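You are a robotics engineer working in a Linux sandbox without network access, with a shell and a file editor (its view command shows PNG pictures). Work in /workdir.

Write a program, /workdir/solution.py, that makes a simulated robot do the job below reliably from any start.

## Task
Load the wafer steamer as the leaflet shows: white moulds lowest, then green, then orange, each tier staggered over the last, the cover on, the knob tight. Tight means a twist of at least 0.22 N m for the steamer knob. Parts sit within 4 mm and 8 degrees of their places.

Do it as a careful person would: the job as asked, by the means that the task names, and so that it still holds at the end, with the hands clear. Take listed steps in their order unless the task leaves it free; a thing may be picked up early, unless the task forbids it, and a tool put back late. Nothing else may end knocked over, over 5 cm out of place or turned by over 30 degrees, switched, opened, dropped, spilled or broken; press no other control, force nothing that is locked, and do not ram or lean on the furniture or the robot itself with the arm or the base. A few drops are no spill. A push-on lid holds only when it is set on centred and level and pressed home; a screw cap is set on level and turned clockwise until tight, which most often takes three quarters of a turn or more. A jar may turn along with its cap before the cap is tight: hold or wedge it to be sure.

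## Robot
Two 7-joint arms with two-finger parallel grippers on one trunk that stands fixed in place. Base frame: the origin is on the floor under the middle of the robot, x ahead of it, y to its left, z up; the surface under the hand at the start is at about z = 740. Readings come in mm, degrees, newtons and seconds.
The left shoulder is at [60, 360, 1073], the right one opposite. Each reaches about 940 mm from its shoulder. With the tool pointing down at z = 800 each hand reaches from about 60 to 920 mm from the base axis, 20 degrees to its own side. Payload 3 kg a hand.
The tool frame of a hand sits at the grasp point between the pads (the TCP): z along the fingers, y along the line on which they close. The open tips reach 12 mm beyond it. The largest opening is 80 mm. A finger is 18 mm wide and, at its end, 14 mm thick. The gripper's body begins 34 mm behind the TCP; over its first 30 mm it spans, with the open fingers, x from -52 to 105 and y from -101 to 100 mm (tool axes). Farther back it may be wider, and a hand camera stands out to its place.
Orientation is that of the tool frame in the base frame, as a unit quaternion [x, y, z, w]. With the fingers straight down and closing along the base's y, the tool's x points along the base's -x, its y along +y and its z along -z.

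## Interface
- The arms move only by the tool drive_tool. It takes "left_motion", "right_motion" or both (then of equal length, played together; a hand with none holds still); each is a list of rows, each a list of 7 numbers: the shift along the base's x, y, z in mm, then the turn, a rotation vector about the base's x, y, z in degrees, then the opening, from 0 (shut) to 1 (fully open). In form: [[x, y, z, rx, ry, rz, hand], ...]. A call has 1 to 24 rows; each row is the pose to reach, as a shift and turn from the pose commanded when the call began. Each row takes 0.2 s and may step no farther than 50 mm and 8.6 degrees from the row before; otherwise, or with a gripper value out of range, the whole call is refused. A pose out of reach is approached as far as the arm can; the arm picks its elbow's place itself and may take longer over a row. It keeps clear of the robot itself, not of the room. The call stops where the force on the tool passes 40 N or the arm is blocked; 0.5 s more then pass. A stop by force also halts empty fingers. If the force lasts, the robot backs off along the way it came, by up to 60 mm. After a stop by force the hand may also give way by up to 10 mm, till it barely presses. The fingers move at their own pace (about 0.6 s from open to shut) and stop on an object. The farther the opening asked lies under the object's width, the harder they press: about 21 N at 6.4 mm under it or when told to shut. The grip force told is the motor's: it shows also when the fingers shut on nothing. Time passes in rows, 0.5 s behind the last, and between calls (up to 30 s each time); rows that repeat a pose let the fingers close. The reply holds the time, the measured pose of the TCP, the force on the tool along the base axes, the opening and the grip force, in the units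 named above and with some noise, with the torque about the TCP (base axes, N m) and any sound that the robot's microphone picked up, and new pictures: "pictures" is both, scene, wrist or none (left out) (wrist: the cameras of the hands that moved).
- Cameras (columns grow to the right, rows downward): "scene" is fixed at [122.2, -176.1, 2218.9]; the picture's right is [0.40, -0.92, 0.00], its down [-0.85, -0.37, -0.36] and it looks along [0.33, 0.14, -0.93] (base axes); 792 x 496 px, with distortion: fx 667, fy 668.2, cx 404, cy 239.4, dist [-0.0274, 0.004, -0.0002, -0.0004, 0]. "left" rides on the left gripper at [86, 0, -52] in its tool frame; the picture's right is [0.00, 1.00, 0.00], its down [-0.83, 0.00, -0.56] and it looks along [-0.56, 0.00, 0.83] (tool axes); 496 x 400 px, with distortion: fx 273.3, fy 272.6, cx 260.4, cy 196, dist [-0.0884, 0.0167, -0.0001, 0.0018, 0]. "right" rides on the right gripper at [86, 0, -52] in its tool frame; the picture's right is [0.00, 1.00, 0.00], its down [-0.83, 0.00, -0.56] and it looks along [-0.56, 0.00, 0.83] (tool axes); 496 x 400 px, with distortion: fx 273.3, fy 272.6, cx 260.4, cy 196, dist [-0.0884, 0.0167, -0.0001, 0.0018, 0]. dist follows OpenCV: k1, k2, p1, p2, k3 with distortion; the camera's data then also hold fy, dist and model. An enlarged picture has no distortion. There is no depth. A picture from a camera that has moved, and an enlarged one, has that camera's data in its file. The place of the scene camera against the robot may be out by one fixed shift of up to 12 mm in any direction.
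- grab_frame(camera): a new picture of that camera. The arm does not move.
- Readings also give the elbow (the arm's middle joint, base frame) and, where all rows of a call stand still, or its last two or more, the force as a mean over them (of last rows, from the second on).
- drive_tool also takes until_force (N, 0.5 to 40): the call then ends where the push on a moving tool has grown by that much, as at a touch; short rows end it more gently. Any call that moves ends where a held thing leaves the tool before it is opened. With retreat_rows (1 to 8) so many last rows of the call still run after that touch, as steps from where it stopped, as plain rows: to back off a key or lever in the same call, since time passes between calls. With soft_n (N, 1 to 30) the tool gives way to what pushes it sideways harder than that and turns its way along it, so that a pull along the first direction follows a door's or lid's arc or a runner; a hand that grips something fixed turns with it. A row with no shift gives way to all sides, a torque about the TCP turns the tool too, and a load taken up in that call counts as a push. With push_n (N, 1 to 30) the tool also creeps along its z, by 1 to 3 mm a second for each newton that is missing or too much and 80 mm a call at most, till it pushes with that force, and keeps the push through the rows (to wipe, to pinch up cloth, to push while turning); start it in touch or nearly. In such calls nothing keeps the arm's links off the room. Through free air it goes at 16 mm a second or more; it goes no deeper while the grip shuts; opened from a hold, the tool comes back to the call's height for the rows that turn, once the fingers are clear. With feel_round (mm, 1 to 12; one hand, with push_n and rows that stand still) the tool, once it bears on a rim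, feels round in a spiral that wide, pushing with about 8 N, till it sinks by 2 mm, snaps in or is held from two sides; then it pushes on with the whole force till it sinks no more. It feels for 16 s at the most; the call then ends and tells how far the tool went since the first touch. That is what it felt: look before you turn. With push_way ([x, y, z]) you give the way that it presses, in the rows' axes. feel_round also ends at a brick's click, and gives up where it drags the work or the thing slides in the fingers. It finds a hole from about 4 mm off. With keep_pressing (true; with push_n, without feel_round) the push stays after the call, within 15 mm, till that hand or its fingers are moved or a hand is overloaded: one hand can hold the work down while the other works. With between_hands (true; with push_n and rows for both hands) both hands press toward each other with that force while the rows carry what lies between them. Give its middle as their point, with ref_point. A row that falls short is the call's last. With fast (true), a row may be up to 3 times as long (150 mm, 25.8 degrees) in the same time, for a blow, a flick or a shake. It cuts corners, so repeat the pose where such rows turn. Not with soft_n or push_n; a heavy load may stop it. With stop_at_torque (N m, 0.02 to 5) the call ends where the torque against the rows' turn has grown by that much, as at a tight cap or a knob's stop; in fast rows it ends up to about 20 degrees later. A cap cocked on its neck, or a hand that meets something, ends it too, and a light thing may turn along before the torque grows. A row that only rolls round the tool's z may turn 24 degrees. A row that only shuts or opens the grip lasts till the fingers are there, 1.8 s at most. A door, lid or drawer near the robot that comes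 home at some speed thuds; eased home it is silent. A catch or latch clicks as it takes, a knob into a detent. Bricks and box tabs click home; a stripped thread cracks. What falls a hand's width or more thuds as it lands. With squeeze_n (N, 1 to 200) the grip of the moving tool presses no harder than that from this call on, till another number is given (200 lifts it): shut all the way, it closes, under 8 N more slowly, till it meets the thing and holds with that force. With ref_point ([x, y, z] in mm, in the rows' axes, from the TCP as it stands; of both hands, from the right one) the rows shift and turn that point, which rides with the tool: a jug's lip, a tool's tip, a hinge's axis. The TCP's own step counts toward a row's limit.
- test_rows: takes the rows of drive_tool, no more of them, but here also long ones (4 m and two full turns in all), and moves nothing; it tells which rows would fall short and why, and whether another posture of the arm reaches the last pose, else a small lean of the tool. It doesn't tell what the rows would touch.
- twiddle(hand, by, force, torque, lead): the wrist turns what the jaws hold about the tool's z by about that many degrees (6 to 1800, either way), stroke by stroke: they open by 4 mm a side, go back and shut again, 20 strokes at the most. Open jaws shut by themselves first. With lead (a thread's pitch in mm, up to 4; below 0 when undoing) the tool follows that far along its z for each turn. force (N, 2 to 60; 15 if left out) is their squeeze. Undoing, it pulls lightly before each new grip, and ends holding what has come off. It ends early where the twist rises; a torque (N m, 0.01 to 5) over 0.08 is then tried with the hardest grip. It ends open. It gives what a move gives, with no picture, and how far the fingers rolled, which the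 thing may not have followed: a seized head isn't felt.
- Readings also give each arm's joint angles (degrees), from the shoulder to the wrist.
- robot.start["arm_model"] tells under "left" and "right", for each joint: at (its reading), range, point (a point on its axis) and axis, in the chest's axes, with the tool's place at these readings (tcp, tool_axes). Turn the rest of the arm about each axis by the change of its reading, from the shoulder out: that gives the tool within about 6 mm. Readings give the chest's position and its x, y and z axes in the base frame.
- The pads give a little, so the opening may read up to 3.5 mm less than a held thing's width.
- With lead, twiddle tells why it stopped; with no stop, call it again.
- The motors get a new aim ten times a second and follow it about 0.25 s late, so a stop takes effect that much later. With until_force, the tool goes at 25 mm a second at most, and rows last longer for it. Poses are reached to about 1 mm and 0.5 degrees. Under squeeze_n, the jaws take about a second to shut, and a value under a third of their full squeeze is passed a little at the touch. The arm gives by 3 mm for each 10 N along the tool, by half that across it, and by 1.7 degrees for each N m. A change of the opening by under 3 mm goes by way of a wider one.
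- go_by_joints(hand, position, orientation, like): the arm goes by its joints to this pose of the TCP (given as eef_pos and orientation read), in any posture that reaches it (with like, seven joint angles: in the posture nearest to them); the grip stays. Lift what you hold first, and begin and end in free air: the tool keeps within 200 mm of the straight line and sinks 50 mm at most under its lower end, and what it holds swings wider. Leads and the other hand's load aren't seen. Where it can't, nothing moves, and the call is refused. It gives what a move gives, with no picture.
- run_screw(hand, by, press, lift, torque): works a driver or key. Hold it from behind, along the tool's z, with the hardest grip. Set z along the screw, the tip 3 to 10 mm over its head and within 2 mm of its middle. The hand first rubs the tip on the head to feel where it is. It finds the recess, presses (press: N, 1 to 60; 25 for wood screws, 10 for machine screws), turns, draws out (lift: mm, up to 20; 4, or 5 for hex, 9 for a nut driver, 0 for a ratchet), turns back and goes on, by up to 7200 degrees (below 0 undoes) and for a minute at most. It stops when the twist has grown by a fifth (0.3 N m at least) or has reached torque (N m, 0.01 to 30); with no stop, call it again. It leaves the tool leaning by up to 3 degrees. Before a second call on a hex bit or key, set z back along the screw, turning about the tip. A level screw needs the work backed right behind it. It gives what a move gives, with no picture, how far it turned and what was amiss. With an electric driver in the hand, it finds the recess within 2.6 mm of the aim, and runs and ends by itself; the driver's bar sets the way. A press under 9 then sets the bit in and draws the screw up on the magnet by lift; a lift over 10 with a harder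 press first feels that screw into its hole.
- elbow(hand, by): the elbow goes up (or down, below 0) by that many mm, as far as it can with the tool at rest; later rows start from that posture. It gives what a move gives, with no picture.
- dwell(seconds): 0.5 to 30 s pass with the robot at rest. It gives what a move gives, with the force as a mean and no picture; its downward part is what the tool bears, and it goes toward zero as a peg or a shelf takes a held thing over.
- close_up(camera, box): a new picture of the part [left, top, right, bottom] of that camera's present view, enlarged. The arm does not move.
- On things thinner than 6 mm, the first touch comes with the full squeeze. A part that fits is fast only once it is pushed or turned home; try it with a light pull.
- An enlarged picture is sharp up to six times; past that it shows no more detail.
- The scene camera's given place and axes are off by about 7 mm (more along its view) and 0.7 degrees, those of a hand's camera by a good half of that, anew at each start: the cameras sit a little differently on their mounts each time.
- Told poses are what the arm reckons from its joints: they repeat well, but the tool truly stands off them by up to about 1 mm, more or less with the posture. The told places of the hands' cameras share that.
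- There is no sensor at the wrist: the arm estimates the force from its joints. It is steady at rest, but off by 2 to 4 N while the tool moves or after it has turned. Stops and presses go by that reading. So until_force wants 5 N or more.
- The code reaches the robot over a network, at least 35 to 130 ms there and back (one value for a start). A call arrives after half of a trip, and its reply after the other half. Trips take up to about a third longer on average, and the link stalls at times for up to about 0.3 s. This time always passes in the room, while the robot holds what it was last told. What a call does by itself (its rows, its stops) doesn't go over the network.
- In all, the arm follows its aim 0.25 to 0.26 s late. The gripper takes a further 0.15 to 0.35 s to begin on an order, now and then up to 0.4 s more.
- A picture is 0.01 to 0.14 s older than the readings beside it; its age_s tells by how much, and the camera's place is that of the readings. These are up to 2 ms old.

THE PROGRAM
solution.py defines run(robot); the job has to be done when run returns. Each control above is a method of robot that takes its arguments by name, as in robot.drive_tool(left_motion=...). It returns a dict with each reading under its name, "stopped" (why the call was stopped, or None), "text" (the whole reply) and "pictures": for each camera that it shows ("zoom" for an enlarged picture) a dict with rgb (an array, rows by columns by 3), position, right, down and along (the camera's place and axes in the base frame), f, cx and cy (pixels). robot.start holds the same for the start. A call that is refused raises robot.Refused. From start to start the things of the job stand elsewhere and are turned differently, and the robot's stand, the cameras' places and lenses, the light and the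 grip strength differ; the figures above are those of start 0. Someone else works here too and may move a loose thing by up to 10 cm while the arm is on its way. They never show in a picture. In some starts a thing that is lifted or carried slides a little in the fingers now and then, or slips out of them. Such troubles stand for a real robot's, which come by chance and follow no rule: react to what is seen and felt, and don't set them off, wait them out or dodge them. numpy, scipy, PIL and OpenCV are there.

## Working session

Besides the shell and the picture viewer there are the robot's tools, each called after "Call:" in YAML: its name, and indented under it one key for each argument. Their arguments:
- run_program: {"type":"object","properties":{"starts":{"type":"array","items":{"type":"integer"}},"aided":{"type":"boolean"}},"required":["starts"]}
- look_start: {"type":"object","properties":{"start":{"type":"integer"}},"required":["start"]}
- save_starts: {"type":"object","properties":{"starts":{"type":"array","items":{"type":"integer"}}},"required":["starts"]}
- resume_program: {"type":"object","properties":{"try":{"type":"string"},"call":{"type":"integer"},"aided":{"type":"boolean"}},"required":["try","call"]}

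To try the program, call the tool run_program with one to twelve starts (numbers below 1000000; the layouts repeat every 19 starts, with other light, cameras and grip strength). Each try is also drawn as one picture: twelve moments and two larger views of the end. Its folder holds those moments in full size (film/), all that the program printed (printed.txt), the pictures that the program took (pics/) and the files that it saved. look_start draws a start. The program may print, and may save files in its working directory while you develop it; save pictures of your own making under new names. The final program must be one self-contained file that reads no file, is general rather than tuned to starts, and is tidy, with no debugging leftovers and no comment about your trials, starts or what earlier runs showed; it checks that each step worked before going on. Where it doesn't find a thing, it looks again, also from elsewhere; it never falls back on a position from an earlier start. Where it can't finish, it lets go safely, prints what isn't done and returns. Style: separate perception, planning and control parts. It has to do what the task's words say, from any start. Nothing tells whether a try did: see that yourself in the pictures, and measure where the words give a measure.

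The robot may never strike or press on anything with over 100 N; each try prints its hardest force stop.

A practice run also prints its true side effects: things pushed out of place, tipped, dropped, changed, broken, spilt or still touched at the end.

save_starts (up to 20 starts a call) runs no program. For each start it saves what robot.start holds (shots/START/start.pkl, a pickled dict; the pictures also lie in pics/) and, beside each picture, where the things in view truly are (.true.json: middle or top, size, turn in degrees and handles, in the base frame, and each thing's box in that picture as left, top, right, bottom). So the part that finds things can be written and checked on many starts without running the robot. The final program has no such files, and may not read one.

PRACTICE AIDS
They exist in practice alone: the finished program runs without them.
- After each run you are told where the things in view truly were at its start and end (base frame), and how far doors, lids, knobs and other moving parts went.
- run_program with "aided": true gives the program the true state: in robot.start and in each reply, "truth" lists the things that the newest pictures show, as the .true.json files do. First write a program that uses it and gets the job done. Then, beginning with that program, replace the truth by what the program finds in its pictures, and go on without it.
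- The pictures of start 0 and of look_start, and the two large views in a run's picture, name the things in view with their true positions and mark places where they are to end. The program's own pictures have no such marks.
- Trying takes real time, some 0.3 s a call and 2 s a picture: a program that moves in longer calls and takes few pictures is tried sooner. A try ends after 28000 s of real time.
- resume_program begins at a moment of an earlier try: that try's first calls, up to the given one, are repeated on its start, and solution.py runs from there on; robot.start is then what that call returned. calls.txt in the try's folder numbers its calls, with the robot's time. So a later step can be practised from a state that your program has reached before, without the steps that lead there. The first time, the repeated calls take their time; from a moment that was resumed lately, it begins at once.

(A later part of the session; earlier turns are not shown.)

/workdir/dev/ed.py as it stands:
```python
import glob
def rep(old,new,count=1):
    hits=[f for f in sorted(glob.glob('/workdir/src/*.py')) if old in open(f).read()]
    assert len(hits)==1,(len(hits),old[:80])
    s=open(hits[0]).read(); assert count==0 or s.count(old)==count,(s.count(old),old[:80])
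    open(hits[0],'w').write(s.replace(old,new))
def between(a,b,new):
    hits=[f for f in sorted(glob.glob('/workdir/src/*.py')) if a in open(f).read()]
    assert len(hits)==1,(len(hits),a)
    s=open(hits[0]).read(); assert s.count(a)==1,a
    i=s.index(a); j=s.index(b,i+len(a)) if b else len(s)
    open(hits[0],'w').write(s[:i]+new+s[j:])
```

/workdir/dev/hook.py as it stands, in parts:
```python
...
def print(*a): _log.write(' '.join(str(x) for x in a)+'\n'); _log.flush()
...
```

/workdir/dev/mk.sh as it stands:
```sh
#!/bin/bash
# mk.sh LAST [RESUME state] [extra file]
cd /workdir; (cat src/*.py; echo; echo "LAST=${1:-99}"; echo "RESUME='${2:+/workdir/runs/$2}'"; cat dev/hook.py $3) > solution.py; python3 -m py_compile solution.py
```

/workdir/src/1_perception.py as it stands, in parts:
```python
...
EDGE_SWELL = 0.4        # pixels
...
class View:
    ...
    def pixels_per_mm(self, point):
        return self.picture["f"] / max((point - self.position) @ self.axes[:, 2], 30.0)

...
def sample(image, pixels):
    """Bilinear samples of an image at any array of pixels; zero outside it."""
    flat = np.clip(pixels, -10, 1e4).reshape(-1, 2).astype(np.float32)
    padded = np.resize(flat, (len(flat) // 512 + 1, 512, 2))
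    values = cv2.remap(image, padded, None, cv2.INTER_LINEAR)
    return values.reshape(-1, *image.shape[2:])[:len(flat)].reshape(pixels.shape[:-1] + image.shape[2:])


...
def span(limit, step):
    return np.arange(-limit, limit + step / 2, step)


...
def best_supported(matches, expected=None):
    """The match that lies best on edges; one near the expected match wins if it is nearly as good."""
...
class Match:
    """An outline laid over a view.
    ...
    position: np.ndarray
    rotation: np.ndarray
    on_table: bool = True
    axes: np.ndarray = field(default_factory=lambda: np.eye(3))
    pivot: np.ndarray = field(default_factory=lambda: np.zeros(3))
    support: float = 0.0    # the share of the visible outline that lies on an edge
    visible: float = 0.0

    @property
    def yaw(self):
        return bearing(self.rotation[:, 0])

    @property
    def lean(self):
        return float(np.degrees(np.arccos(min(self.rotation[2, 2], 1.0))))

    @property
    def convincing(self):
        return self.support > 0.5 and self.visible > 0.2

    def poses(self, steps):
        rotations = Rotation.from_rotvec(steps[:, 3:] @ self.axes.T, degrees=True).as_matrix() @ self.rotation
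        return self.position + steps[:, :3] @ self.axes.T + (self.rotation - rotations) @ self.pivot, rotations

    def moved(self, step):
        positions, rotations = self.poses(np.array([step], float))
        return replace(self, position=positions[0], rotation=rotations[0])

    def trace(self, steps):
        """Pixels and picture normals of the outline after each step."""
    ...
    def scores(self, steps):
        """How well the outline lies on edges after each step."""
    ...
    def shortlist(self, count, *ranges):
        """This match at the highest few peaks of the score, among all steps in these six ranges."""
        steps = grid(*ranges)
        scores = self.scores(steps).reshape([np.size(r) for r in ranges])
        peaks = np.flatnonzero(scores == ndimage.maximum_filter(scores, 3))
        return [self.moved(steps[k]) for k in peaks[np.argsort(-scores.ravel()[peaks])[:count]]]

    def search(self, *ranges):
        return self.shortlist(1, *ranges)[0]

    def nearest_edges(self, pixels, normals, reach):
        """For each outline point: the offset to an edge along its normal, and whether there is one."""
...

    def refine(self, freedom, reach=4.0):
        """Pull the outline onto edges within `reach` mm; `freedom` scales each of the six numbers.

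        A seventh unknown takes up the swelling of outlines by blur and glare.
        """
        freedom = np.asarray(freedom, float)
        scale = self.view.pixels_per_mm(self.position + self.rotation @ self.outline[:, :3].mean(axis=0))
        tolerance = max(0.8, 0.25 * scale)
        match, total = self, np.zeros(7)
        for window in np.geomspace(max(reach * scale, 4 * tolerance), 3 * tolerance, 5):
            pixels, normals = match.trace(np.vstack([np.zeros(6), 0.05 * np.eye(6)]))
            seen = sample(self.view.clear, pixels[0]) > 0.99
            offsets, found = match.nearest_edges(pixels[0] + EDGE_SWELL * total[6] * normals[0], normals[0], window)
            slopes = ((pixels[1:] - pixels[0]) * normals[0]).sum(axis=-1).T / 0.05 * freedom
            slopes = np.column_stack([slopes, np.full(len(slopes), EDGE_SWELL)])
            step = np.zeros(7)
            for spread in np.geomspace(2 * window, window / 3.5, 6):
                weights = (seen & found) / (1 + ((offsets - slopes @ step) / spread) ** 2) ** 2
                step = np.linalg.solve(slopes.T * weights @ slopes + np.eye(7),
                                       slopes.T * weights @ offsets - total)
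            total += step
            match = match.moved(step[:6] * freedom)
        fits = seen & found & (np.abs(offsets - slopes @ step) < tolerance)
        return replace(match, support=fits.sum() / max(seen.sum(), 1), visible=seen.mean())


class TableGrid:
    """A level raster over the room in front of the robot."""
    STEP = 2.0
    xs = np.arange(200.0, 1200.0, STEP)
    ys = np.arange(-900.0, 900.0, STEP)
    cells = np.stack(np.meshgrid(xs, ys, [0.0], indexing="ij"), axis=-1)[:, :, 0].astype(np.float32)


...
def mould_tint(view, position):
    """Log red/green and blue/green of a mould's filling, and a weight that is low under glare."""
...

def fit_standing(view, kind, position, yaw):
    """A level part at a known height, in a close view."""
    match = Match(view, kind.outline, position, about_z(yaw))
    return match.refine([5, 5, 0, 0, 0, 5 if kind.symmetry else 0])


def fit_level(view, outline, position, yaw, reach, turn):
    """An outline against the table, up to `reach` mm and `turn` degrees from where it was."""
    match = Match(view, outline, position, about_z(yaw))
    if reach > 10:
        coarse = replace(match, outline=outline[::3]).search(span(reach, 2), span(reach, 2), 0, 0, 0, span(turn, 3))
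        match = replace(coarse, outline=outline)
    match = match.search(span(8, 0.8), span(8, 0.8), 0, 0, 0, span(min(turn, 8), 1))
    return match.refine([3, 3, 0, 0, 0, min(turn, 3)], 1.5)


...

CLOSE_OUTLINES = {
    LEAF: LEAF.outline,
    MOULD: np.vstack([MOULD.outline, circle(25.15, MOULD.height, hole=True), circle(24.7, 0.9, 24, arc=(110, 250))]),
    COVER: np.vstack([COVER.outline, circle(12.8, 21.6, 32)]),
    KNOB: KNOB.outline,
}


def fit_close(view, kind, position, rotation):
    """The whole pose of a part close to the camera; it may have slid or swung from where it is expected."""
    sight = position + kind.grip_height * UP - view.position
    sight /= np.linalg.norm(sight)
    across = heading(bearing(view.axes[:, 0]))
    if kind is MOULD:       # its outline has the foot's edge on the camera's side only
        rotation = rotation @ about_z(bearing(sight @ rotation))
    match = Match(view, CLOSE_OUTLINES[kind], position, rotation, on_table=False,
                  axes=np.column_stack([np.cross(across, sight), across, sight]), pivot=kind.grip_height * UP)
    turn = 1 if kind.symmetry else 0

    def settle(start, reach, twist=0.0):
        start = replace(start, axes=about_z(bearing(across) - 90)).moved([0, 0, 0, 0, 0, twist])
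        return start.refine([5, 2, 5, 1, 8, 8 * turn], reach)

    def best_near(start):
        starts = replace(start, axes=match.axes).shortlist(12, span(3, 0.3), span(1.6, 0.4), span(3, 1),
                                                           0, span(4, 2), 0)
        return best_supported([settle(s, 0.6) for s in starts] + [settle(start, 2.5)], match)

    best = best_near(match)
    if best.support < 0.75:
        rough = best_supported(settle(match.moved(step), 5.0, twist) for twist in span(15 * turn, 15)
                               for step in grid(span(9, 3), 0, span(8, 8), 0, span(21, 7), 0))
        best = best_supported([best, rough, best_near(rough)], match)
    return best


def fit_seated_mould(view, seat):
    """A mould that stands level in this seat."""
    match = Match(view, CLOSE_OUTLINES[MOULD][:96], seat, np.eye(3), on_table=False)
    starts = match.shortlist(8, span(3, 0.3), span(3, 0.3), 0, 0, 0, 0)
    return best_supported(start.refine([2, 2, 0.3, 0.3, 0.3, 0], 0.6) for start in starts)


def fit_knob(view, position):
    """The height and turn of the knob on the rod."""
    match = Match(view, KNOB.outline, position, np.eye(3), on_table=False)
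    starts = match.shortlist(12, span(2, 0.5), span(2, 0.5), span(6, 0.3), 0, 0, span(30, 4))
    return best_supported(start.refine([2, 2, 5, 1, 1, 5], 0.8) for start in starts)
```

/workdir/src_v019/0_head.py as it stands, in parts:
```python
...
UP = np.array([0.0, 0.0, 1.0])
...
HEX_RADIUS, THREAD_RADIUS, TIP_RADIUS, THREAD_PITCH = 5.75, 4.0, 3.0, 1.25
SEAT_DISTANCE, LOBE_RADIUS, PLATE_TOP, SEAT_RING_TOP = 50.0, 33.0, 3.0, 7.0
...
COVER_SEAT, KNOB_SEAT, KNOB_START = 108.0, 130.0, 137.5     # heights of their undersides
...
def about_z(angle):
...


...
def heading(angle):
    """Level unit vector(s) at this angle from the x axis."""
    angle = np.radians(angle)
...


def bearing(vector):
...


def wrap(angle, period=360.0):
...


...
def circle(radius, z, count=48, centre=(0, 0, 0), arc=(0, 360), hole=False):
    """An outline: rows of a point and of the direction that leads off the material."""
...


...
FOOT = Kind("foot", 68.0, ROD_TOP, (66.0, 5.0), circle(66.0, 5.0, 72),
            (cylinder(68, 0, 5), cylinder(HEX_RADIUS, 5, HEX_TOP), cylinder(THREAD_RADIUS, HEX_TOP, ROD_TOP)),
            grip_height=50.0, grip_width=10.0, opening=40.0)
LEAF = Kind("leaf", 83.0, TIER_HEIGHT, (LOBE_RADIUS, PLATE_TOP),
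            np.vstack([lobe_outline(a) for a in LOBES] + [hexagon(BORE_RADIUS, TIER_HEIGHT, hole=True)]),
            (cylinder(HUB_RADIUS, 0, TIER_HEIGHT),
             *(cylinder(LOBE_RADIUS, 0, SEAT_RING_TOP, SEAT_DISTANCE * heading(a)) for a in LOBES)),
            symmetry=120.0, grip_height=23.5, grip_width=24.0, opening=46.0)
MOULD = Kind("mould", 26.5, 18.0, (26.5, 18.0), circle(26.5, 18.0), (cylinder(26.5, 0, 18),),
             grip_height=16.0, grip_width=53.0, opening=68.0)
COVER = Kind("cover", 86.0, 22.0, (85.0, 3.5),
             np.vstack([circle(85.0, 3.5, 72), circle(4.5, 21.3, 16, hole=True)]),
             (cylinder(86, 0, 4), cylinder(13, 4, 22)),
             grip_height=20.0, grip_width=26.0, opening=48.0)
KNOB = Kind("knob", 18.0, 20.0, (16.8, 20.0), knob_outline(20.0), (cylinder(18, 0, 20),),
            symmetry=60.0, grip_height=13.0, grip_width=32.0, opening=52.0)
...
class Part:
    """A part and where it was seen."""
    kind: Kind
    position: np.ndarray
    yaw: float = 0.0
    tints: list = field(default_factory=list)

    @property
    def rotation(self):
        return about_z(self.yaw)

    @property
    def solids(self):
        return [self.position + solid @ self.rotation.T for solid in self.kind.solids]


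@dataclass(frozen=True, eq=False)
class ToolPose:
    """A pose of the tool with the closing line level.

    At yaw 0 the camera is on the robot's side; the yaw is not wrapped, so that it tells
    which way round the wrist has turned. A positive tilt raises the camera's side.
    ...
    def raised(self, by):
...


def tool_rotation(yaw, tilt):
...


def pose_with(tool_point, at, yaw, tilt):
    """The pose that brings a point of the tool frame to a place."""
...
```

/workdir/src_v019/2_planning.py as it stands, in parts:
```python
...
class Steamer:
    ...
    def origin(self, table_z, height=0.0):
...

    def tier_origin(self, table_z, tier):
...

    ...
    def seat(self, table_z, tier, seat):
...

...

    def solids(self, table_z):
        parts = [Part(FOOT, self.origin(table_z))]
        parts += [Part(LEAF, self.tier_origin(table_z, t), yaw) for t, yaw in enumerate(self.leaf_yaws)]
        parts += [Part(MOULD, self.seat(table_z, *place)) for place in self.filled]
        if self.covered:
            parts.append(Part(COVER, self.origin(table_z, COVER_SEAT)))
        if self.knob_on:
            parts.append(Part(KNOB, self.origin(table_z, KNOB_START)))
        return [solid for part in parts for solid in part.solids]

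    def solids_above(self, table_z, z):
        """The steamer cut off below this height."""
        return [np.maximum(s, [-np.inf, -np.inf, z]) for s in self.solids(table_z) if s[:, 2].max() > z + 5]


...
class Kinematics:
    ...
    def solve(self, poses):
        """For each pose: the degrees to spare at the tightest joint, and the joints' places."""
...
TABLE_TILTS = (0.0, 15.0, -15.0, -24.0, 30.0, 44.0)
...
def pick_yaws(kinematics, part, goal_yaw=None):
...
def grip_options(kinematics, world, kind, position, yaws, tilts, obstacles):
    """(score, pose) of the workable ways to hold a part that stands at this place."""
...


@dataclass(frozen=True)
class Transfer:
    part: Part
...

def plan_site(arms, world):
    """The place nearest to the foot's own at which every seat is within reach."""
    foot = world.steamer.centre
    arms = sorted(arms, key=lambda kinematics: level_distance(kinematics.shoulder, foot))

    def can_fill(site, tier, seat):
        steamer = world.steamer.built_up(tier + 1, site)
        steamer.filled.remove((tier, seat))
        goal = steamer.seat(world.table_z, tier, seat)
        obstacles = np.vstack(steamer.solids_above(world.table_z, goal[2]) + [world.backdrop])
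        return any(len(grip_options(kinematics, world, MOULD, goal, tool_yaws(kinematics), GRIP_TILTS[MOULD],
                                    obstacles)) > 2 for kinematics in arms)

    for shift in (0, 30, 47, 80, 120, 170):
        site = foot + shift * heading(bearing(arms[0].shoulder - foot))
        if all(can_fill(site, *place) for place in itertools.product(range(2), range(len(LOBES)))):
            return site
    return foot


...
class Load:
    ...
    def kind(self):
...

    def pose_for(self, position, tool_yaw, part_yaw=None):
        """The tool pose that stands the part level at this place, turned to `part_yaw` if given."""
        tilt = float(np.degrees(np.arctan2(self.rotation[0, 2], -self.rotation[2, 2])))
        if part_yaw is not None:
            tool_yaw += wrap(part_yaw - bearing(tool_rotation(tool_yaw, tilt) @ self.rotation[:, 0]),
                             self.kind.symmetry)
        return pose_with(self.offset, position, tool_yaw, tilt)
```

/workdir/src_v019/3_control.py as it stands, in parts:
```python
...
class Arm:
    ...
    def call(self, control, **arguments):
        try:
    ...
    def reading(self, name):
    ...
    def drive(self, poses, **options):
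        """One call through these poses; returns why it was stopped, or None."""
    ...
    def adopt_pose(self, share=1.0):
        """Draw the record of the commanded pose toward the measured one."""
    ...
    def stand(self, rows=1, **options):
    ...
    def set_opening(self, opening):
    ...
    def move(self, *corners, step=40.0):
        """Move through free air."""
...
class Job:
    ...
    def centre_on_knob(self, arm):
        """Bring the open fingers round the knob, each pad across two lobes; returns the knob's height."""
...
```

```bash
cd /workdir && python3 - <<'E'
import sys; sys.path.insert(0,'dev')
from ed import *
# ---- head
rep('''    tints: list = field(default_factory=list)

    @property
    def rotation(self):
        return about_z(self.yaw)
''','''    tints: list = field(default_factory=list)
    lean: tuple = (0.0, 0.0, 0.0)       # a rotation vector, for a part that has fallen onto something

    @property
    def perched(self):
        return any(self.lean)

    @property
    def rotation(self):
        return Rotation.from_rotvec(self.lean, degrees=True).as_matrix() @ about_z(self.yaw)

    @property
    def upright_position(self):
        """Where the part would stand if it were swung upright about its grip."""
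        return self.position + self.kind.grip_height * (self.rotation[:, 2] - UP)
''')
# ---- perception
between('    def refine(self, freedom, reach=4.0):','class TableGrid:','''    def misfit(self, swell, window):
        """For each outline point: whether it is seen and has an edge, the offset to it, and what moves it."""
        pixels, normals = self.trace(np.vstack([np.zeros(6), 0.05 * np.eye(6)]))
        seen = sample(self.view.clear, pixels[0]) > 0.99
        offsets, found = self.nearest_edges(pixels[0] + swell * normals[0], normals[0], window)
        return seen, seen & found, offsets, ((pixels[1:] - pixels[0]) * normals[0]).sum(axis=-1).T / 0.05

    def refine(self, freedom, reach=4.0, other_views=()):
        """Pull the outline onto edges within `reach` mm; `freedom` scales each of the six numbers.

        A seventh unknown takes up the swelling of outlines by blur and glare.
        """
        freedom = np.asarray(freedom, float)
        scale = self.view.pixels_per_mm(self.position + self.rotation @ self.outline[:, :3].mean(axis=0))
        tolerance = max(0.8, 0.25 * scale)
        match, total = self, np.zeros(7)
        for window in np.geomspace(max(reach * scale, 4 * tolerance), 3 * tolerance, 5):
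            misfits = [replace(match, view=view).misfit(EDGE_SWELL * total[6], window)
                       for view in (self.view, *other_views)]
            seen, found, offsets, slopes = map(np.concatenate, zip(*misfits))
            slopes = np.column_stack([slopes * freedom, np.full(len(slopes), EDGE_SWELL)])
            step = np.zeros(7)
            for spread in np.geomspace(2 * window, window / 3.5, 6):
                weights = found / (1 + ((offsets - slopes @ step) / spread) ** 2) ** 2
                step = np.linalg.solve(slopes.T * weights @ slopes + np.eye(7),
                                       slopes.T * weights @ offsets - total)
            total += step
            match = match.moved(step[:6] * freedom)
        fits = found & (np.abs(offsets - slopes @ step) < tolerance)
        return replace(match, support=fits.sum() / max(seen.sum(), 1), visible=seen.mean())


''')
between('def fit_standing(view, kind, position, yaw):','def fit_level(','')
between('CLOSE_OUTLINES = {','def fit_close(','''CLOSE_OUTLINES = {
    LEAF: LEAF.outline,
    MOULD: np.vstack([MOULD.outline, circle(25.15, MOULD.height, hole=True)]),
    COVER: np.vstack([COVER.outline, circle(12.8, 21.6, 32)]),
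    KNOB: KNOB.outline,
}


def fit_standing(view, kind, position, rotation):
    """A part of known height and lean, in a close view; not all of it need stand out against the table."""
    turn = 1 if kind.symmetry else 0
    plain = Match(view, kind.outline, position, rotation).refine([5, 5, 0, 0, 0, 5 * turn])
    if plain.support > 0.8:
        return plain
    match = Match(view, CLOSE_OUTLINES[kind], position, rotation, on_table=False)
    starts = match.shortlist(8, span(4.2, 0.3), span(4.2, 0.3), 0, 0, 0, span(4 * turn, 1))
    return best_supported([plain] + [start.refine([2, 2, 0.3, 0.3, 0.3, 3 * turn], 0.6) for start in starts])


''')
rep('''    if kind is MOULD:       # its outline has the foot's edge on the camera's side only
        rotation = rotation @ about_z(bearing(sight @ rotation))
    match = Match(view, CLOSE_OUTLINES[kind], position, rotation, on_table=False,
''','''    outline = CLOSE_OUTLINES[kind]
    if kind is MOULD:       # its lower edge shows on the camera's side
        outline = np.vstack([outline, circle(24.7, 0.9, 24, arc=bearing(sight @ rotation) + np.array([110, 250]))])
    match = Match(view, outline, position, rotation, on_table=False,
''')
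between('def fit_seated_mould(view, seat):','def fit_knob(','')
between('def fit_knob(view, position):',None,'''def fit_knob(view, position):
    """The height and turn of the knob on the rod."""
    match = Match(view, KNOB.outline, position, np.eye(3), on_table=False)
    starts = match.shortlist(12, span(3, 0.5), span(3, 0.5), span(6, 0.3), 0, 0, span(30, 4))
    return best_supported(start.refine([2, 2, 5, 1, 1, 5], 0.8) for start in starts)


def find_rims(views, kind, supports, table_z):
    """Poses of the circles of this kind's size that all views show, lying on some of these points."""
    radius, height = kind.disc
    count, random = 600_000, np.random.default_rng(0)

    def scatter(limit):
        return limit * np.sqrt(random.random((count, 1))) * heading(360 * random.random(count))

    def score(steps):
        return np.min([rim.scores(steps.reshape(-1, 6)) for rim in rims], axis=0).reshape(steps.shape[:-1])

    def leaders(steps, cell):
        steps = steps[np.argsort(-score(steps))]
        return steps[np.sort(np.unique(steps[:, :3] // cell, axis=0, return_index=True)[1])]

    rims = [Match(view, circle(radius, 0, 20), np.zeros(3), np.eye(3), on_table=False) for view in views]
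    leans = scatter(42.0)
    centres = random.choice(supports, count)
    centres += Rotation.from_rotvec(leans, degrees=True).apply(scatter(kind.radius) + height * UP)
    lowest = centres[:, 2] - height - radius * np.sin(np.radians(np.linalg.norm(leans, axis=1)))
    steps = leaders(np.hstack([centres, leans])[lowest > table_z - 6], 6.0)[:800]
    for spread in (1.0, 0.7, 0.5, 0.3):
        trials = steps[:, None] + spread * random.normal(0, [1.2, 1.2, 4, 7, 7, 0], (len(steps), 50, 6))
        trials[:, 0] = steps
        steps = trials[np.arange(len(steps)), score(trials).argmax(axis=1)]
    return zip(*rims[0].poses(leaders(steps, 10.0)[:60]))


def find_perched(views, kind, supports, table_z):
    """Parts of this kind that lie on some of these points instead of flat on the table; the clearest first."""
    turn = 1 if kind.symmetry else 0
    middle = np.array([SEAT_DISTANCE if kind is LEAF else 0.0, 0.0, kind.disc[1]])
    matches = []
    for centre, rotation in find_rims(views, kind, supports, table_z):
        match = Match(views[0], kind.outline, centre - rotation @ middle, rotation, False, rotation, middle)
        match = match.search(0, 0, 0, span(6 * turn, 3), span(6 * turn, 3), span(180 * turn, 2))
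        matches.append(match.refine([3, 3, 5, 8, 8, 5 * turn], 2.0, views[1:]))
    return [Part(kind, m.position, m.yaw, [mould_tint(views[0], m.position)] if kind is MOULD else [],
                 tuple(Rotation.from_matrix(m.rotation @ about_z(-m.yaw)).as_rotvec(degrees=True)))
            for m in sorted(matches, key=lambda m: -m.support)
            if m.support > 0.6 and m.visible > 0.5 and (m.lean > 6 or m.position[2] > table_z + 2.5)]


''')
# ---- planning
rep('''def plan_site(arms, world):''','''def plan_rescue(kinematics, world, part):
    """A grip on a part that has fallen onto something, with the closing line across its lean; or None."""
    obstacles, options = world.obstacles(part), []
    for yaw in pick_yaws(kinematics, part):
        pitch, roll, _ = np.degrees(np.arcsin(np.clip(part.rotation[:, 2] @ about_z(yaw), -1, 1)))
        if abs(roll) < 11:
            grips = grip_options(kinematics, world, part.kind, part.upright_position, [yaw],
                                 pitch + np.array(TABLE_TILTS), obstacles)
            options += [(score - abs(roll) / 4, pose) for score, pose in grips]
    return best_pose(options)


def plan_site(arms, world):''')
rep('''@dataclass(frozen=True)
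class Transfer:''','''def best_pose(options):
    return max(options, key=lambda option: option[0], default=(0, None))[1]


@dataclass(frozen=True)
class Transfer:''')
rep('''    def pose_for(self, position, tool_yaw, part_yaw=None):
        """The tool pose that stands the part level at this place, turned to `part_yaw` if given."""
        tilt = float(np.degrees(np.arctan2(self.rotation[0, 2], -self.rotation[2, 2])))
        if part_yaw is not None:
            tool_yaw += wrap(part_yaw - bearing(tool_rotation(tool_yaw, tilt) @ self.rotation[:, 0]),
                             self.kind.symmetry)
        return pose_with(self.offset, position, tool_yaw, tilt)
''','''    @property
    def tilt(self):
        """The tool's tilt that holds the part level."""
        return float(np.degrees(np.arctan2(self.rotation[0, 2], -self.rotation[2, 2])))

    def pose_for(self, position, tool_yaw, part_yaw=None):
        """The tool pose that stands the part level at this place, turned to `part_yaw` if given."""
        if part_yaw is not None:
            tool_yaw += wrap(part_yaw - bearing(tool_rotation(tool_yaw, self.tilt) @ self.rotation[:, 0]),
                             self.kind.symmetry)
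        return pose_with(self.offset, position, tool_yaw, self.tilt)
''')
between('    def solids(self, table_z):','    def solids_above(','''    def parts(self, table_z):
        parts = [Part(FOOT, self.origin(table_z))]
        parts += [Part(LEAF, self.tier_origin(table_z, t), yaw) for t, yaw in enumerate(self.leaf_yaws)]
        parts += [Part(MOULD, self.seat(table_z, *place)) for place in self.filled]
        if self.covered:
            parts.append(Part(COVER, self.origin(table_z, COVER_SEAT)))
        if self.knob_on:
            parts.append(Part(KNOB, self.origin(table_z, KNOB_START)))
        return parts

    def solids(self, table_z):
        return [solid for part in self.parts(table_z) for solid in part.solids]

''')
E
cat > dev/e4.py <<'E'
def extra(job,robot):
    arm=job.busy_arm; T=lambda:float(arm.reading('wrist_torque')[2])
    def wr(close,press=4.5):
        job.centre_on_knob(arm); a=arm.aim
        if close: arm.set_opening(0.0)
        t0=T(); p=a.raised(-press)
        arm.drive([between(a,p,s) for s in (.4,.7,1)]); t1=T()
        arm.drive([replace(p,yaw=p.yaw-t) for t in (3,6,9,12)]); t2=T(); f=arm.reading('force')[2]
        arm.stand(3); t3=T()
        arm.opening=KNOB.opening; arm.stand(); t4=T()
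        print('WRING',close,press,[t0,t1,t2,t3,t4],'twist',round(t2-t4,2),round(t3-t4,2),'F',round(f-arm.reading('force')[2],1))
        arm.move(a)
    for k in range(3): wr(1)
    for k in range(6):
        gap=job.centre_on_knob(arm)-KNOB_SEAT; wrist=arm.reading("joint angles")[-1]
        arm.reply=arm.call("twiddle",hand=arm.side,by=float(np.clip(360*gap/THREAD_PITCH+120,180,1080)),torque=0.2,lead=1.25)
        arm.aim=replace(arm.aim,yaw=arm.aim.yaw+wrist-arm.reading("joint angles")[-1]); arm.adopt_pose()
        if arm.reply['stopped'] and job.centre_on_knob(arm)-KNOB_SEAT<.8: break
    for k in range(4): wr(1)
    for k in range(2): wr(1,7)
    for k in range(2): wr(1,0)
    for k in range(3): wr(0)
E
dev/mk.sh 16 019_start1/state16.pkl dev/e4.py
```

```text
(no output)
```

Call:
resume_program:
  try: "019_start1"
  call: 340
  aided: true

```text
start 1: the program ran to its end; ended at 953 s after 83 calls; force stops 0; side effects: none; picture: runs/020_start1/film.png
truly, at the start (base frame, mm): steamer foot middle [586.0, -62.0, 810.0], turned -100.0 degrees; steamer leaf middle [487.0, 143.0, 756.0], turned -80.0 degrees; white sago mould middle [442.0, -2.0, 749.0], turned 127.0 degrees; white sago mould middle [747.0, -454.0, 749.0], turned 69.0 degrees; white sago mould middle [438.0, -279.0, 749.0], turned -128.0 degrees; steamer leaf middle [681.0, 159.0, 756.0], turned -46.0 degrees; green sago mould middle [428.0, -192.0, 749.0], turned -82.0 degrees; green sago mould middle [539.0, -190.0, 749.0], turned -73.0 degrees; green sago mould middle [616.0, -572.0, 749.0], turned 77.0 degrees; steamer leaf middle [528.0, 416.0, 756.0], turned 155.0 degrees; orange sago mould middle [639.0, -431.0, 749.0], turned -146.0 degrees; orange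 sago mould middle [536.0, -541.0, 749.0], turned 163.0 degrees; orange sago mould middle [443.0, -419.0, 749.0], turned -131.0 degrees; drip cover middle [693.0, -254.0, 751.0], turned -92.0 degrees; steamer knob middle [729.0, -94.0, 750.0], turned -130.0 degrees; leaflet middle [938.0, -34.0, 873.0], turned -93.0 degrees
truly, at the end (base frame, mm): steamer foot middle [591.0, -69.0, 810.0], turned -110.0 degrees; steamer leaf middle [579.0, -65.0, 806.0], turned -110.0 degrees; white sago mould middle [638.0, -87.0, 770.0], turned 116.0 degrees; white sago mould middle [553.0, -103.0, 770.0], turned -89.0 degrees; steamer leaf middle [582.0, -77.0, 774.0], turned -49.0 degrees; green sago mould middle [545.0, -53.0, 802.0], turned -172.0 degrees; green sago mould middle [630.0, -38.0, 802.0], turned -94.0 degrees; green sago mould middle [599.0, -119.0, 802.0], turned 67.0 degrees; steamer leaf middle [589.0, -57.0, 838.0], turned -170.0 degrees; orange sago mould middle [552.0, -102.0, 834.0], turned -157.0 degrees; drip cover middle [591.0, -69.0, 859.0], turned -103.0 degrees; steamer knob middle [591.0, -69.0, 880.0], turned -106.0 degrees; leaflet middle [938.0, -34.0, 873.0], turned -93.0 degrees
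e 1752, in run
    if 'extra' in globals(): extra(job,_robot)
                             ~~~~~^^^^^^^^^^^^
  File "solution.py", line 1774, in extra
    for k in range(2): wr(1,7)
                       ~~^^^^^
  File "solution.py", line 1766, in wr
    arm.move(a)
    ~~~~~~~~^^^
  File "solution.py", line 1220, in move
    require(not stopped, f"the {self.side} arm was held up: {stopped}")
    ~~~~~~~^^^^^^^^^^^^^^^^^^^^^^^^^^^^^^^^^^^^^^^^^^^^^^^^^^^^^^^^^^^^
  File "solution.py", line 1131, in require
    raise Setback(trouble)
<run_path>.Setback: the right arm was held up: out of reach
```

```bash
cd /workdir; grep -E "WRING|FIT|twiddle|'by'" runs/020_start1/log.txt | cut -c1-230; tail -32 runs/020_start1/log.txt | head -18 | cut -c1-150
```

```text
  FIT 1 fit_knob [586.7  -60.48 876.86] yaw 0.3 lean [-0.11 -0.05] sup 0.93 vis 1.00
WRING 1 4.5 [-0.08, -0.06, 0.14, 0.17, 0.09] twist 0.05 0.08 F 10.4
  FIT 2 fit_knob [587.01 -60.19 876.85] yaw -11.7 lean [-0.05 -0.01] sup 0.90 vis 1.00
WRING 1 4.5 [-0.03, -0.05, 0.04, 0.01, 0.01] twist 0.03 0.0 F 7.8
  FIT 3 fit_knob [587.19 -59.62 876.76] yaw 36.4 lean [-0.05  0.05] sup 0.94 vis 1.00
WRING 1 4.5 [-0.02, -0.03, -0.01, -0.06, -0.01] twist 0.0 -0.05 F 5.2
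  FIT 4 fit_knob [588.02 -58.78 876.66] yaw 24.7 lean [-0.11 -0.04] sup 0.93 vis 1.00
  #31 804.5 r [586.8,-58.8,889.0] F[2.0,3.4,-3.8] Tz0.03 w51.8/0.0 q[28,24,2,115,-1,40,96] {'hand': 'right', 'by': 1080.0, 'torque': 0.2, 'lead': 1.25} ['fingers rolled: 930.0', 'strokes: 6']
  FIT 5 fit_knob [588.2  -58.72 873.38] yaw -5.6 lean [-0.11  0.05] sup 0.96 vis 1.00
  #35 881.0 r [587.7,-58.8,887.3] F[0.1,0.4,-2.1] Tz-0.03 w52.1/0.1 q[34,24,-5,114,3,43,-12] {'hand': 'right', 'by': 1042.8707731328868, 'torque': 0.2, 'lead': 1.25} ['fingers rolled: 841.0', 'strokes: 7', 'stopped: the twist at t
  FIT 6 fit_knob [588.12 -58.2  870.43] yaw -17.3 lean [-0.14 -0.02] sup 0.93 vis 1.00
  FIT 7 fit_knob [588.34 -58.4  870.49] yaw 42.7 lean [-0.1 -0. ] sup 0.94 vis 1.00
WRING 1 4.5 [0.0, -0.03, 0.27, 0.27, 0.03] twist 0.24 0.24 F 7.4
  FIT 8 fit_knob [588.29 -58.4  870.51] yaw -28.6 lean [0.   0.08] sup 0.83 vis 1.00
WRING 1 4.5 [0.01, 0.01, 0.32, 0.14, 0.02] twist 0.3 0.12 F 8.5
  FIT 9 fit_knob [590.4  -62.76 870.4 ] yaw 27.6 lean [-0.12 -0.03] sup 0.97 vis 0.94
WRING 1 4.5 [-0.09, -0.09, 0.27, 0.23, -0.02] twist 0.29 0.25 F 6.6
  FIT 10 fit_knob [590.75 -63.23 870.71] yaw 18.7 lean [0.01 0.06] sup 0.93 vis 1.00
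WRING 1 4.5 [-0.07, -0.14, 0.37, 0.23, 0.03] twist 0.34 0.2 F 7.5
  FIT 11 fit_knob [591.99 -68.54 870.15] yaw 14.0 lean [-0.05 -0.  ] sup 0.97 vis 0.94
WRING 1 7 [-0.12, -0.06, 0.12, 0.07, 0.0] twist 0.12 0.07 F 17.6
  #72 935.8 r [591.7,-62.9,886.1] F[3.0,-0.6,4.9] Tz0.23 w34.0/22.6 q[38,24,-9,115,5,41,18]  
  #73 937.5 r [591.6,-62.8,886.1] F[2.1,0.0,-2.8] Tz0.03 w52.1/0.0 q[38,24,-9,115,5,41,19]  
WRING 1 4.5 [-0.07, -0.14, 0.37, 0.23, 0.03] twist 0.34 0.2 F 7.5
  #74 938.9 r [590.5,-63.7,886.4] F[1.9,1.1,-1.9] Tz-0.03 w52.1/0.0 q[36,24,-7,115,4,41,8]  
  #75 939.7 r [590.4,-63.5,886.3] F[2.0,1.2,-1.1] Tz-0.04 w52.1/0.1 q[36,24,-7,115,4,41,8]  
  #76 picture 11 close_up
  FIT 11 fit_knob [591.99 -68.54 870.15] yaw 14.0 lean [-0.05 -0.  ] sup 0.97 vis 0.94
  #77 943.6 r [592.4,-68.6,886.5] F[0.4,1.6,-2.2] Tz-0.05 w52.1/0.0 q[36,24,-8,115,5,41,12]  
  #78 945.3 r [592.5,-68.8,886.4] F[1.7,0.6,-2.1] Tz-0.12 w33.7/23.0 q[36,24,-8,115,5,41,12]  
  #79 946.5 r [592.6,-68.8,886.3] F[-4.5,-2.1,11.7] Tz-0.06 w33.7/22.8 q[36,24,-8,115,5,41,12]  
  #80 948.0 r [594.8,-68.8,882.2] F[3.4,-1.1,15.0] Tz0.12 w34.3/22.6 q[38,25,-9,115,6,41,22]  
  #81 949.2 r [594.8,-68.8,882.1] F[2.8,-0.8,15.9] Tz0.07 w34.3/23.1 q[38,25,-9,115,6,41,22]  
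  #82 951.3 r [594.7,-68.9,882.1] F[2.0,3.4,-2.6] Tz0.0 w52.1/0.1 q[38,25,-9,115,6,41,22]  
WRING 1 7 [-0.12, -0.06, 0.12, 0.07, 0.0] twist 0.12 0.07 F 17.6
  #83 952.8 r [592.1,-68.8,879.1] F[1.3,1.4,-2.4] Tz-0.03 w52.1/0.1 q[36,25,-7,115,5,41,12]  
FAILED Traceback (most recent call last):
  File "solution.py", line 1752, in run
    if 'extra' in globals(): extra(job,_robot)
```

```bash
cd /workdir && cat > dev/knobturn.py <<'E'
import pickle,glob,sys
for r in sys.argv[1:]:
    print(r); out=[]
    for f in sorted(glob.glob(f'/workdir/runs/{r}/fits/*.truth')):
        t={x['name']:x for x in pickle.load(open(f,'rb'))}
        k=t.get('steamer knob')
        if k and 870<k['centre'][2]<889:
            g=lambda n:t[n]['yaw'] if n in t else None
            out.append(f"{f[-9:-6]} z{k['centre'][2]:.0f} knob {k['yaw']:.0f} foot {g('steamer foot')} cover {g('drip cover')} leaf {g('steamer leaf')} xy {k['centre'][:2]}"+str({a:b for a,b in k.items() if a not in('name','centre','size','yaw','foot_top_z')}))
    print('\n'.join(out))
E
python3 dev/knobturn.py 020_start1 019_start1 019_start4 019_start5; grep -E "^  #(3[6-9]|[4-6][0-9]|7[0-3]) " runs/020_start1/log.txt | grep -v picture| sed 's/q\[[-0-9,]*,\([-0-9]*\)\]/q\1/' | cut -c1-100
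```

```text
020_start1
001 z886 knob -60 foot -100.0 cover -92.0 leaf -160.0 xy [586.0, -61.0]{'tilt': 0}
002 z886 knob -72 foot -100.0 cover -92.0 leaf -160.0 xy [586.0, -61.0]{'tilt': 0}
003 z886 knob -83 foot -100.0 cover -92.0 leaf -160.0 xy [586.0, -60.0]{'tilt': 0}
004 z886 knob -95 foot -100.0 cover -92.0 leaf -160.0 xy [587.0, -59.0]{'tilt': 0}
005 z883 knob 54 foot -100.0 cover -92.0 leaf -160.0 xy [587.0, -59.0]{'tilt': 0}
006 z880 knob -77 foot -100.0 cover -93.0 leaf -160.0 xy [587.0, -59.0]{'tilt': 0}
007 z880 knob -77 foot -100.0 cover -93.0 leaf -160.0 xy [587.0, -59.0]{'tilt': 0}
008 z880 knob -89 foot -100.0 cover -93.0 leaf -160.0 xy [588.0, -59.0]{'tilt': 0}
009 z880 knob -92 foot -101.0 cover -93.0 leaf -161.0 xy [589.0, -64.0]{'tilt': 0}
010 z880 knob -101 foot -106.0 cover -98.0 leaf -166.0 xy [590.0, -64.0]{'tilt': 0}
011 z880 knob -106 foot -110.0 cover -103.0 leaf -170.0 xy [591.0, -69.0]{'tilt': 0}
019_start1
102 z886 knob -60 foot -100.0 cover -92.0 leaf -160.0 xy [586.0, -61.0]{'tilt': 0}
103 z883 knob 60 foot -100.0 cover -92.0 leaf -160.0 xy [585.0, -61.0]{'tilt': 0}
104 z880 knob -102 foot -113.0 cover -105.0 leaf -173.0 xy [586.0, -61.0]{'tilt': 0}
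105 z880 knob -111 foot -117.0 cover -110.0 leaf -177.0 xy [583.0, -64.0]{'tilt': 0}
019_start4
095 z886 knob 10 foot -95.0 cover -88.0 leaf 86.0 xy [666.0, 103.0]{'tilt': 0}
096 z883 knob 109 foot -95.0 cover -88.0 leaf 85.0 xy [666.0, 103.0]{'tilt': 0}
097 z880 knob 100 foot -96.0 cover -89.0 leaf 85.0 xy [666.0, 102.0]{'tilt': 0}
098 z880 knob -22 foot -101.0 cover -95.0 leaf 79.0 xy [666.0, 103.0]{'tilt': 0}
099 z880 knob -33 foot -104.0 cover -97.0 leaf 76.0 xy [667.0, 102.0]{'tilt': 0}
019_start5
097 z886 knob -160 foot -2.0 cover -85.0 leaf -2.0 xy [554.0, 90.0]{'tilt': 0}
098 z883 knob -82 foot -2.0 cover -85.0 leaf -2.0 xy [554.0, 89.0]{'tilt': 0}
099 z880 knob -179 foot -2.0 cover -85.0 leaf -2.0 xy [554.0, 89.0]{'tilt': 0}
100 z880 knob 162 foot -17.0 cover -100.0 leaf -17.0 xy [553.0, 91.0]{'tilt': 0}
101 z880 knob 155 foot -21.0 cover -104.0 leaf -21.0 xy [552.0, 91.0]{'tilt': 0}
102 z880 knob 141 foot -32.0 cover -115.0 leaf -32.0 xy [552.0, 89.0]{'tilt': 0}
103 z880 knob 132 foot -39.0 cover -122.0 leaf -39.0 xy [552.0, 90.0]{'tilt': 0}
104 z880 knob 124 foot -47.0 cover -130.0 leaf -47.0 xy [552.0, 90.0]{'tilt': 0}
105 z880 knob 104 foot -66.0 cover -149.0 leaf -66.0 xy [551.0, 90.0]{'tilt': 0}
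106 z880 knob 94 foot -72.0 cover -155.0 leaf -72.0 xy [551.0, 90.0]{'tilt': 0}
  #36 881.9 r [587.7,-58.8,887.3] F[0.4,0.9,-2.5] Tz-0.01 w52.1/0.1 q-12  
  #38 885.6 r [588.1,-58.6,886.1] F[1.6,0.4,-0.7] Tz-0.05 w52.1/0.0 q-14  
  #39 886.5 r [588.1,-58.6,886.2] F[2.0,0.8,-0.4] Tz-0.04 w52.1/0.0 q-14  
  #41 889.5 r [588.1,-58.6,886.1] F[1.8,0.9,-0.1] Tz0.02 w52.1/0.2 q-14  
  #42 891.3 r [588.1,-58.6,886.1] F[1.7,0.4,-1.1] Tz0.0 w33.7/22.9 q-15  
  #43 892.5 r [588.2,-58.6,886.1] F[-0.9,-1.6,7.1] Tz-0.03 w33.7/22.7 q-15  
  #44 893.9 r [588.3,-58.7,886.1] F[-1.8,-3.0,5.9] Tz0.27 w33.7/23.3 q-4  
  #45 895.2 r [588.3,-58.7,886.1] F[-2.2,-2.3,6.7] Tz0.27 w33.7/22.7 q-4  
  #46 896.8 r [588.3,-58.7,886.1] F[1.6,0.8,-1.5] Tz0.03 w51.5/0.0 q-4  
  #47 898.2 r [588.2,-58.4,887.2] F[1.0,0.4,-1.0] Tz-0.04 w51.5/0.1 q-15  
  #48 899.1 r [588.1,-58.4,887.0] F[1.5,0.4,-0.4] Tz-0.01 w51.5/0.1 q-14  
  #50 902.8 r [588.2,-58.5,887.0] F[1.0,1.0,-1.0] Tz-0.03 w51.5/0.1 q-4  
  #51 904.5 r [588.2,-58.5,886.9] F[2.0,0.6,-1.4] Tz0.01 w33.7/23.0 q-4  
  #52 905.7 r [588.3,-58.5,886.9] F[-1.2,-2.4,7.4] Tz0.01 w33.7/22.9 q-4  
  #53 907.1 r [589.2,-58.1,886.3] F[3.0,-1.6,5.7] Tz0.32 w34.0/22.8 q6  
  #54 908.4 r [589.2,-58.1,886.3] F[3.3,0.2,6.4] Tz0.14 w34.0/23.4 q7  
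  #55 910.5 r [589.2,-58.1,886.3] F[0.1,0.6,-2.8] Tz0.02 w52.1/0.0 q7  
  #56 911.9 r [588.1,-58.2,886.4] F[1.5,1.8,-2.0] Tz-0.12 w52.1/0.2 q-4  
  #57 912.7 r [588.0,-58.2,886.3] F[1.2,1.1,-2.1] Tz-0.14 w52.1/0.0 q-4  
  #59 916.6 r [590.3,-62.7,886.2] F[-0.4,1.7,-1.8] Tz0.05 w52.1/0.0 q-1  
  #60 918.3 r [590.5,-62.9,886.3] F[2.2,2.7,-2.2] Tz-0.09 w33.7/23.0 q-1  
  #61 919.5 r [590.5,-62.9,886.3] F[-0.7,-0.5,6.4] Tz-0.09 w33.7/23.2 q-1  
  #62 920.9 r [591.1,-62.2,886.1] F[3.0,0.5,3.9] Tz0.27 w33.7/23.0 q10  
  #63 922.2 r [591.1,-62.2,886.1] F[1.6,0.0,4.2] Tz0.23 w33.7/23.1 q10  
  #64 923.8 r [591.0,-62.3,885.9] F[0.8,1.9,-2.7] Tz-0.02 w51.8/0.0 q10  
  #65 925.3 r [590.7,-63.1,886.6] F[0.9,-0.5,-0.8] Tz-0.05 w51.8/0.1 q-1  
  #66 926.1 r [590.8,-63.1,886.7] F[0.0,0.0,-1.6] Tz-0.02 w51.8/0.0 q-1  
  #68 930.0 r [590.1,-62.8,886.9] F[1.5,1.3,-2.6] Tz0.01 w51.8/0.0 q8  
  #69 931.9 r [590.4,-63.3,887.0] F[3.4,0.8,-1.7] Tz-0.07 w33.7/23.3 q8  
  #70 933.1 r [590.5,-63.3,887.0] F[-0.4,-0.9,8.4] Tz-0.14 w33.7/22.6 q8  
  #71 934.6 r [591.7,-62.9,886.1] F[2.8,-0.3,4.7] Tz0.37 w34.0/23.3 q18  
  #72 935.8 r [591.7,-62.9,886.1] F[3.0,-0.6,4.9] Tz0.23 w34.0/22.6 q18  
  #73 937.5 r [591.6,-62.8,886.1] F[2.1,0.0,-2.8] Tz0.03 w52.1/0.0 q19  
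```

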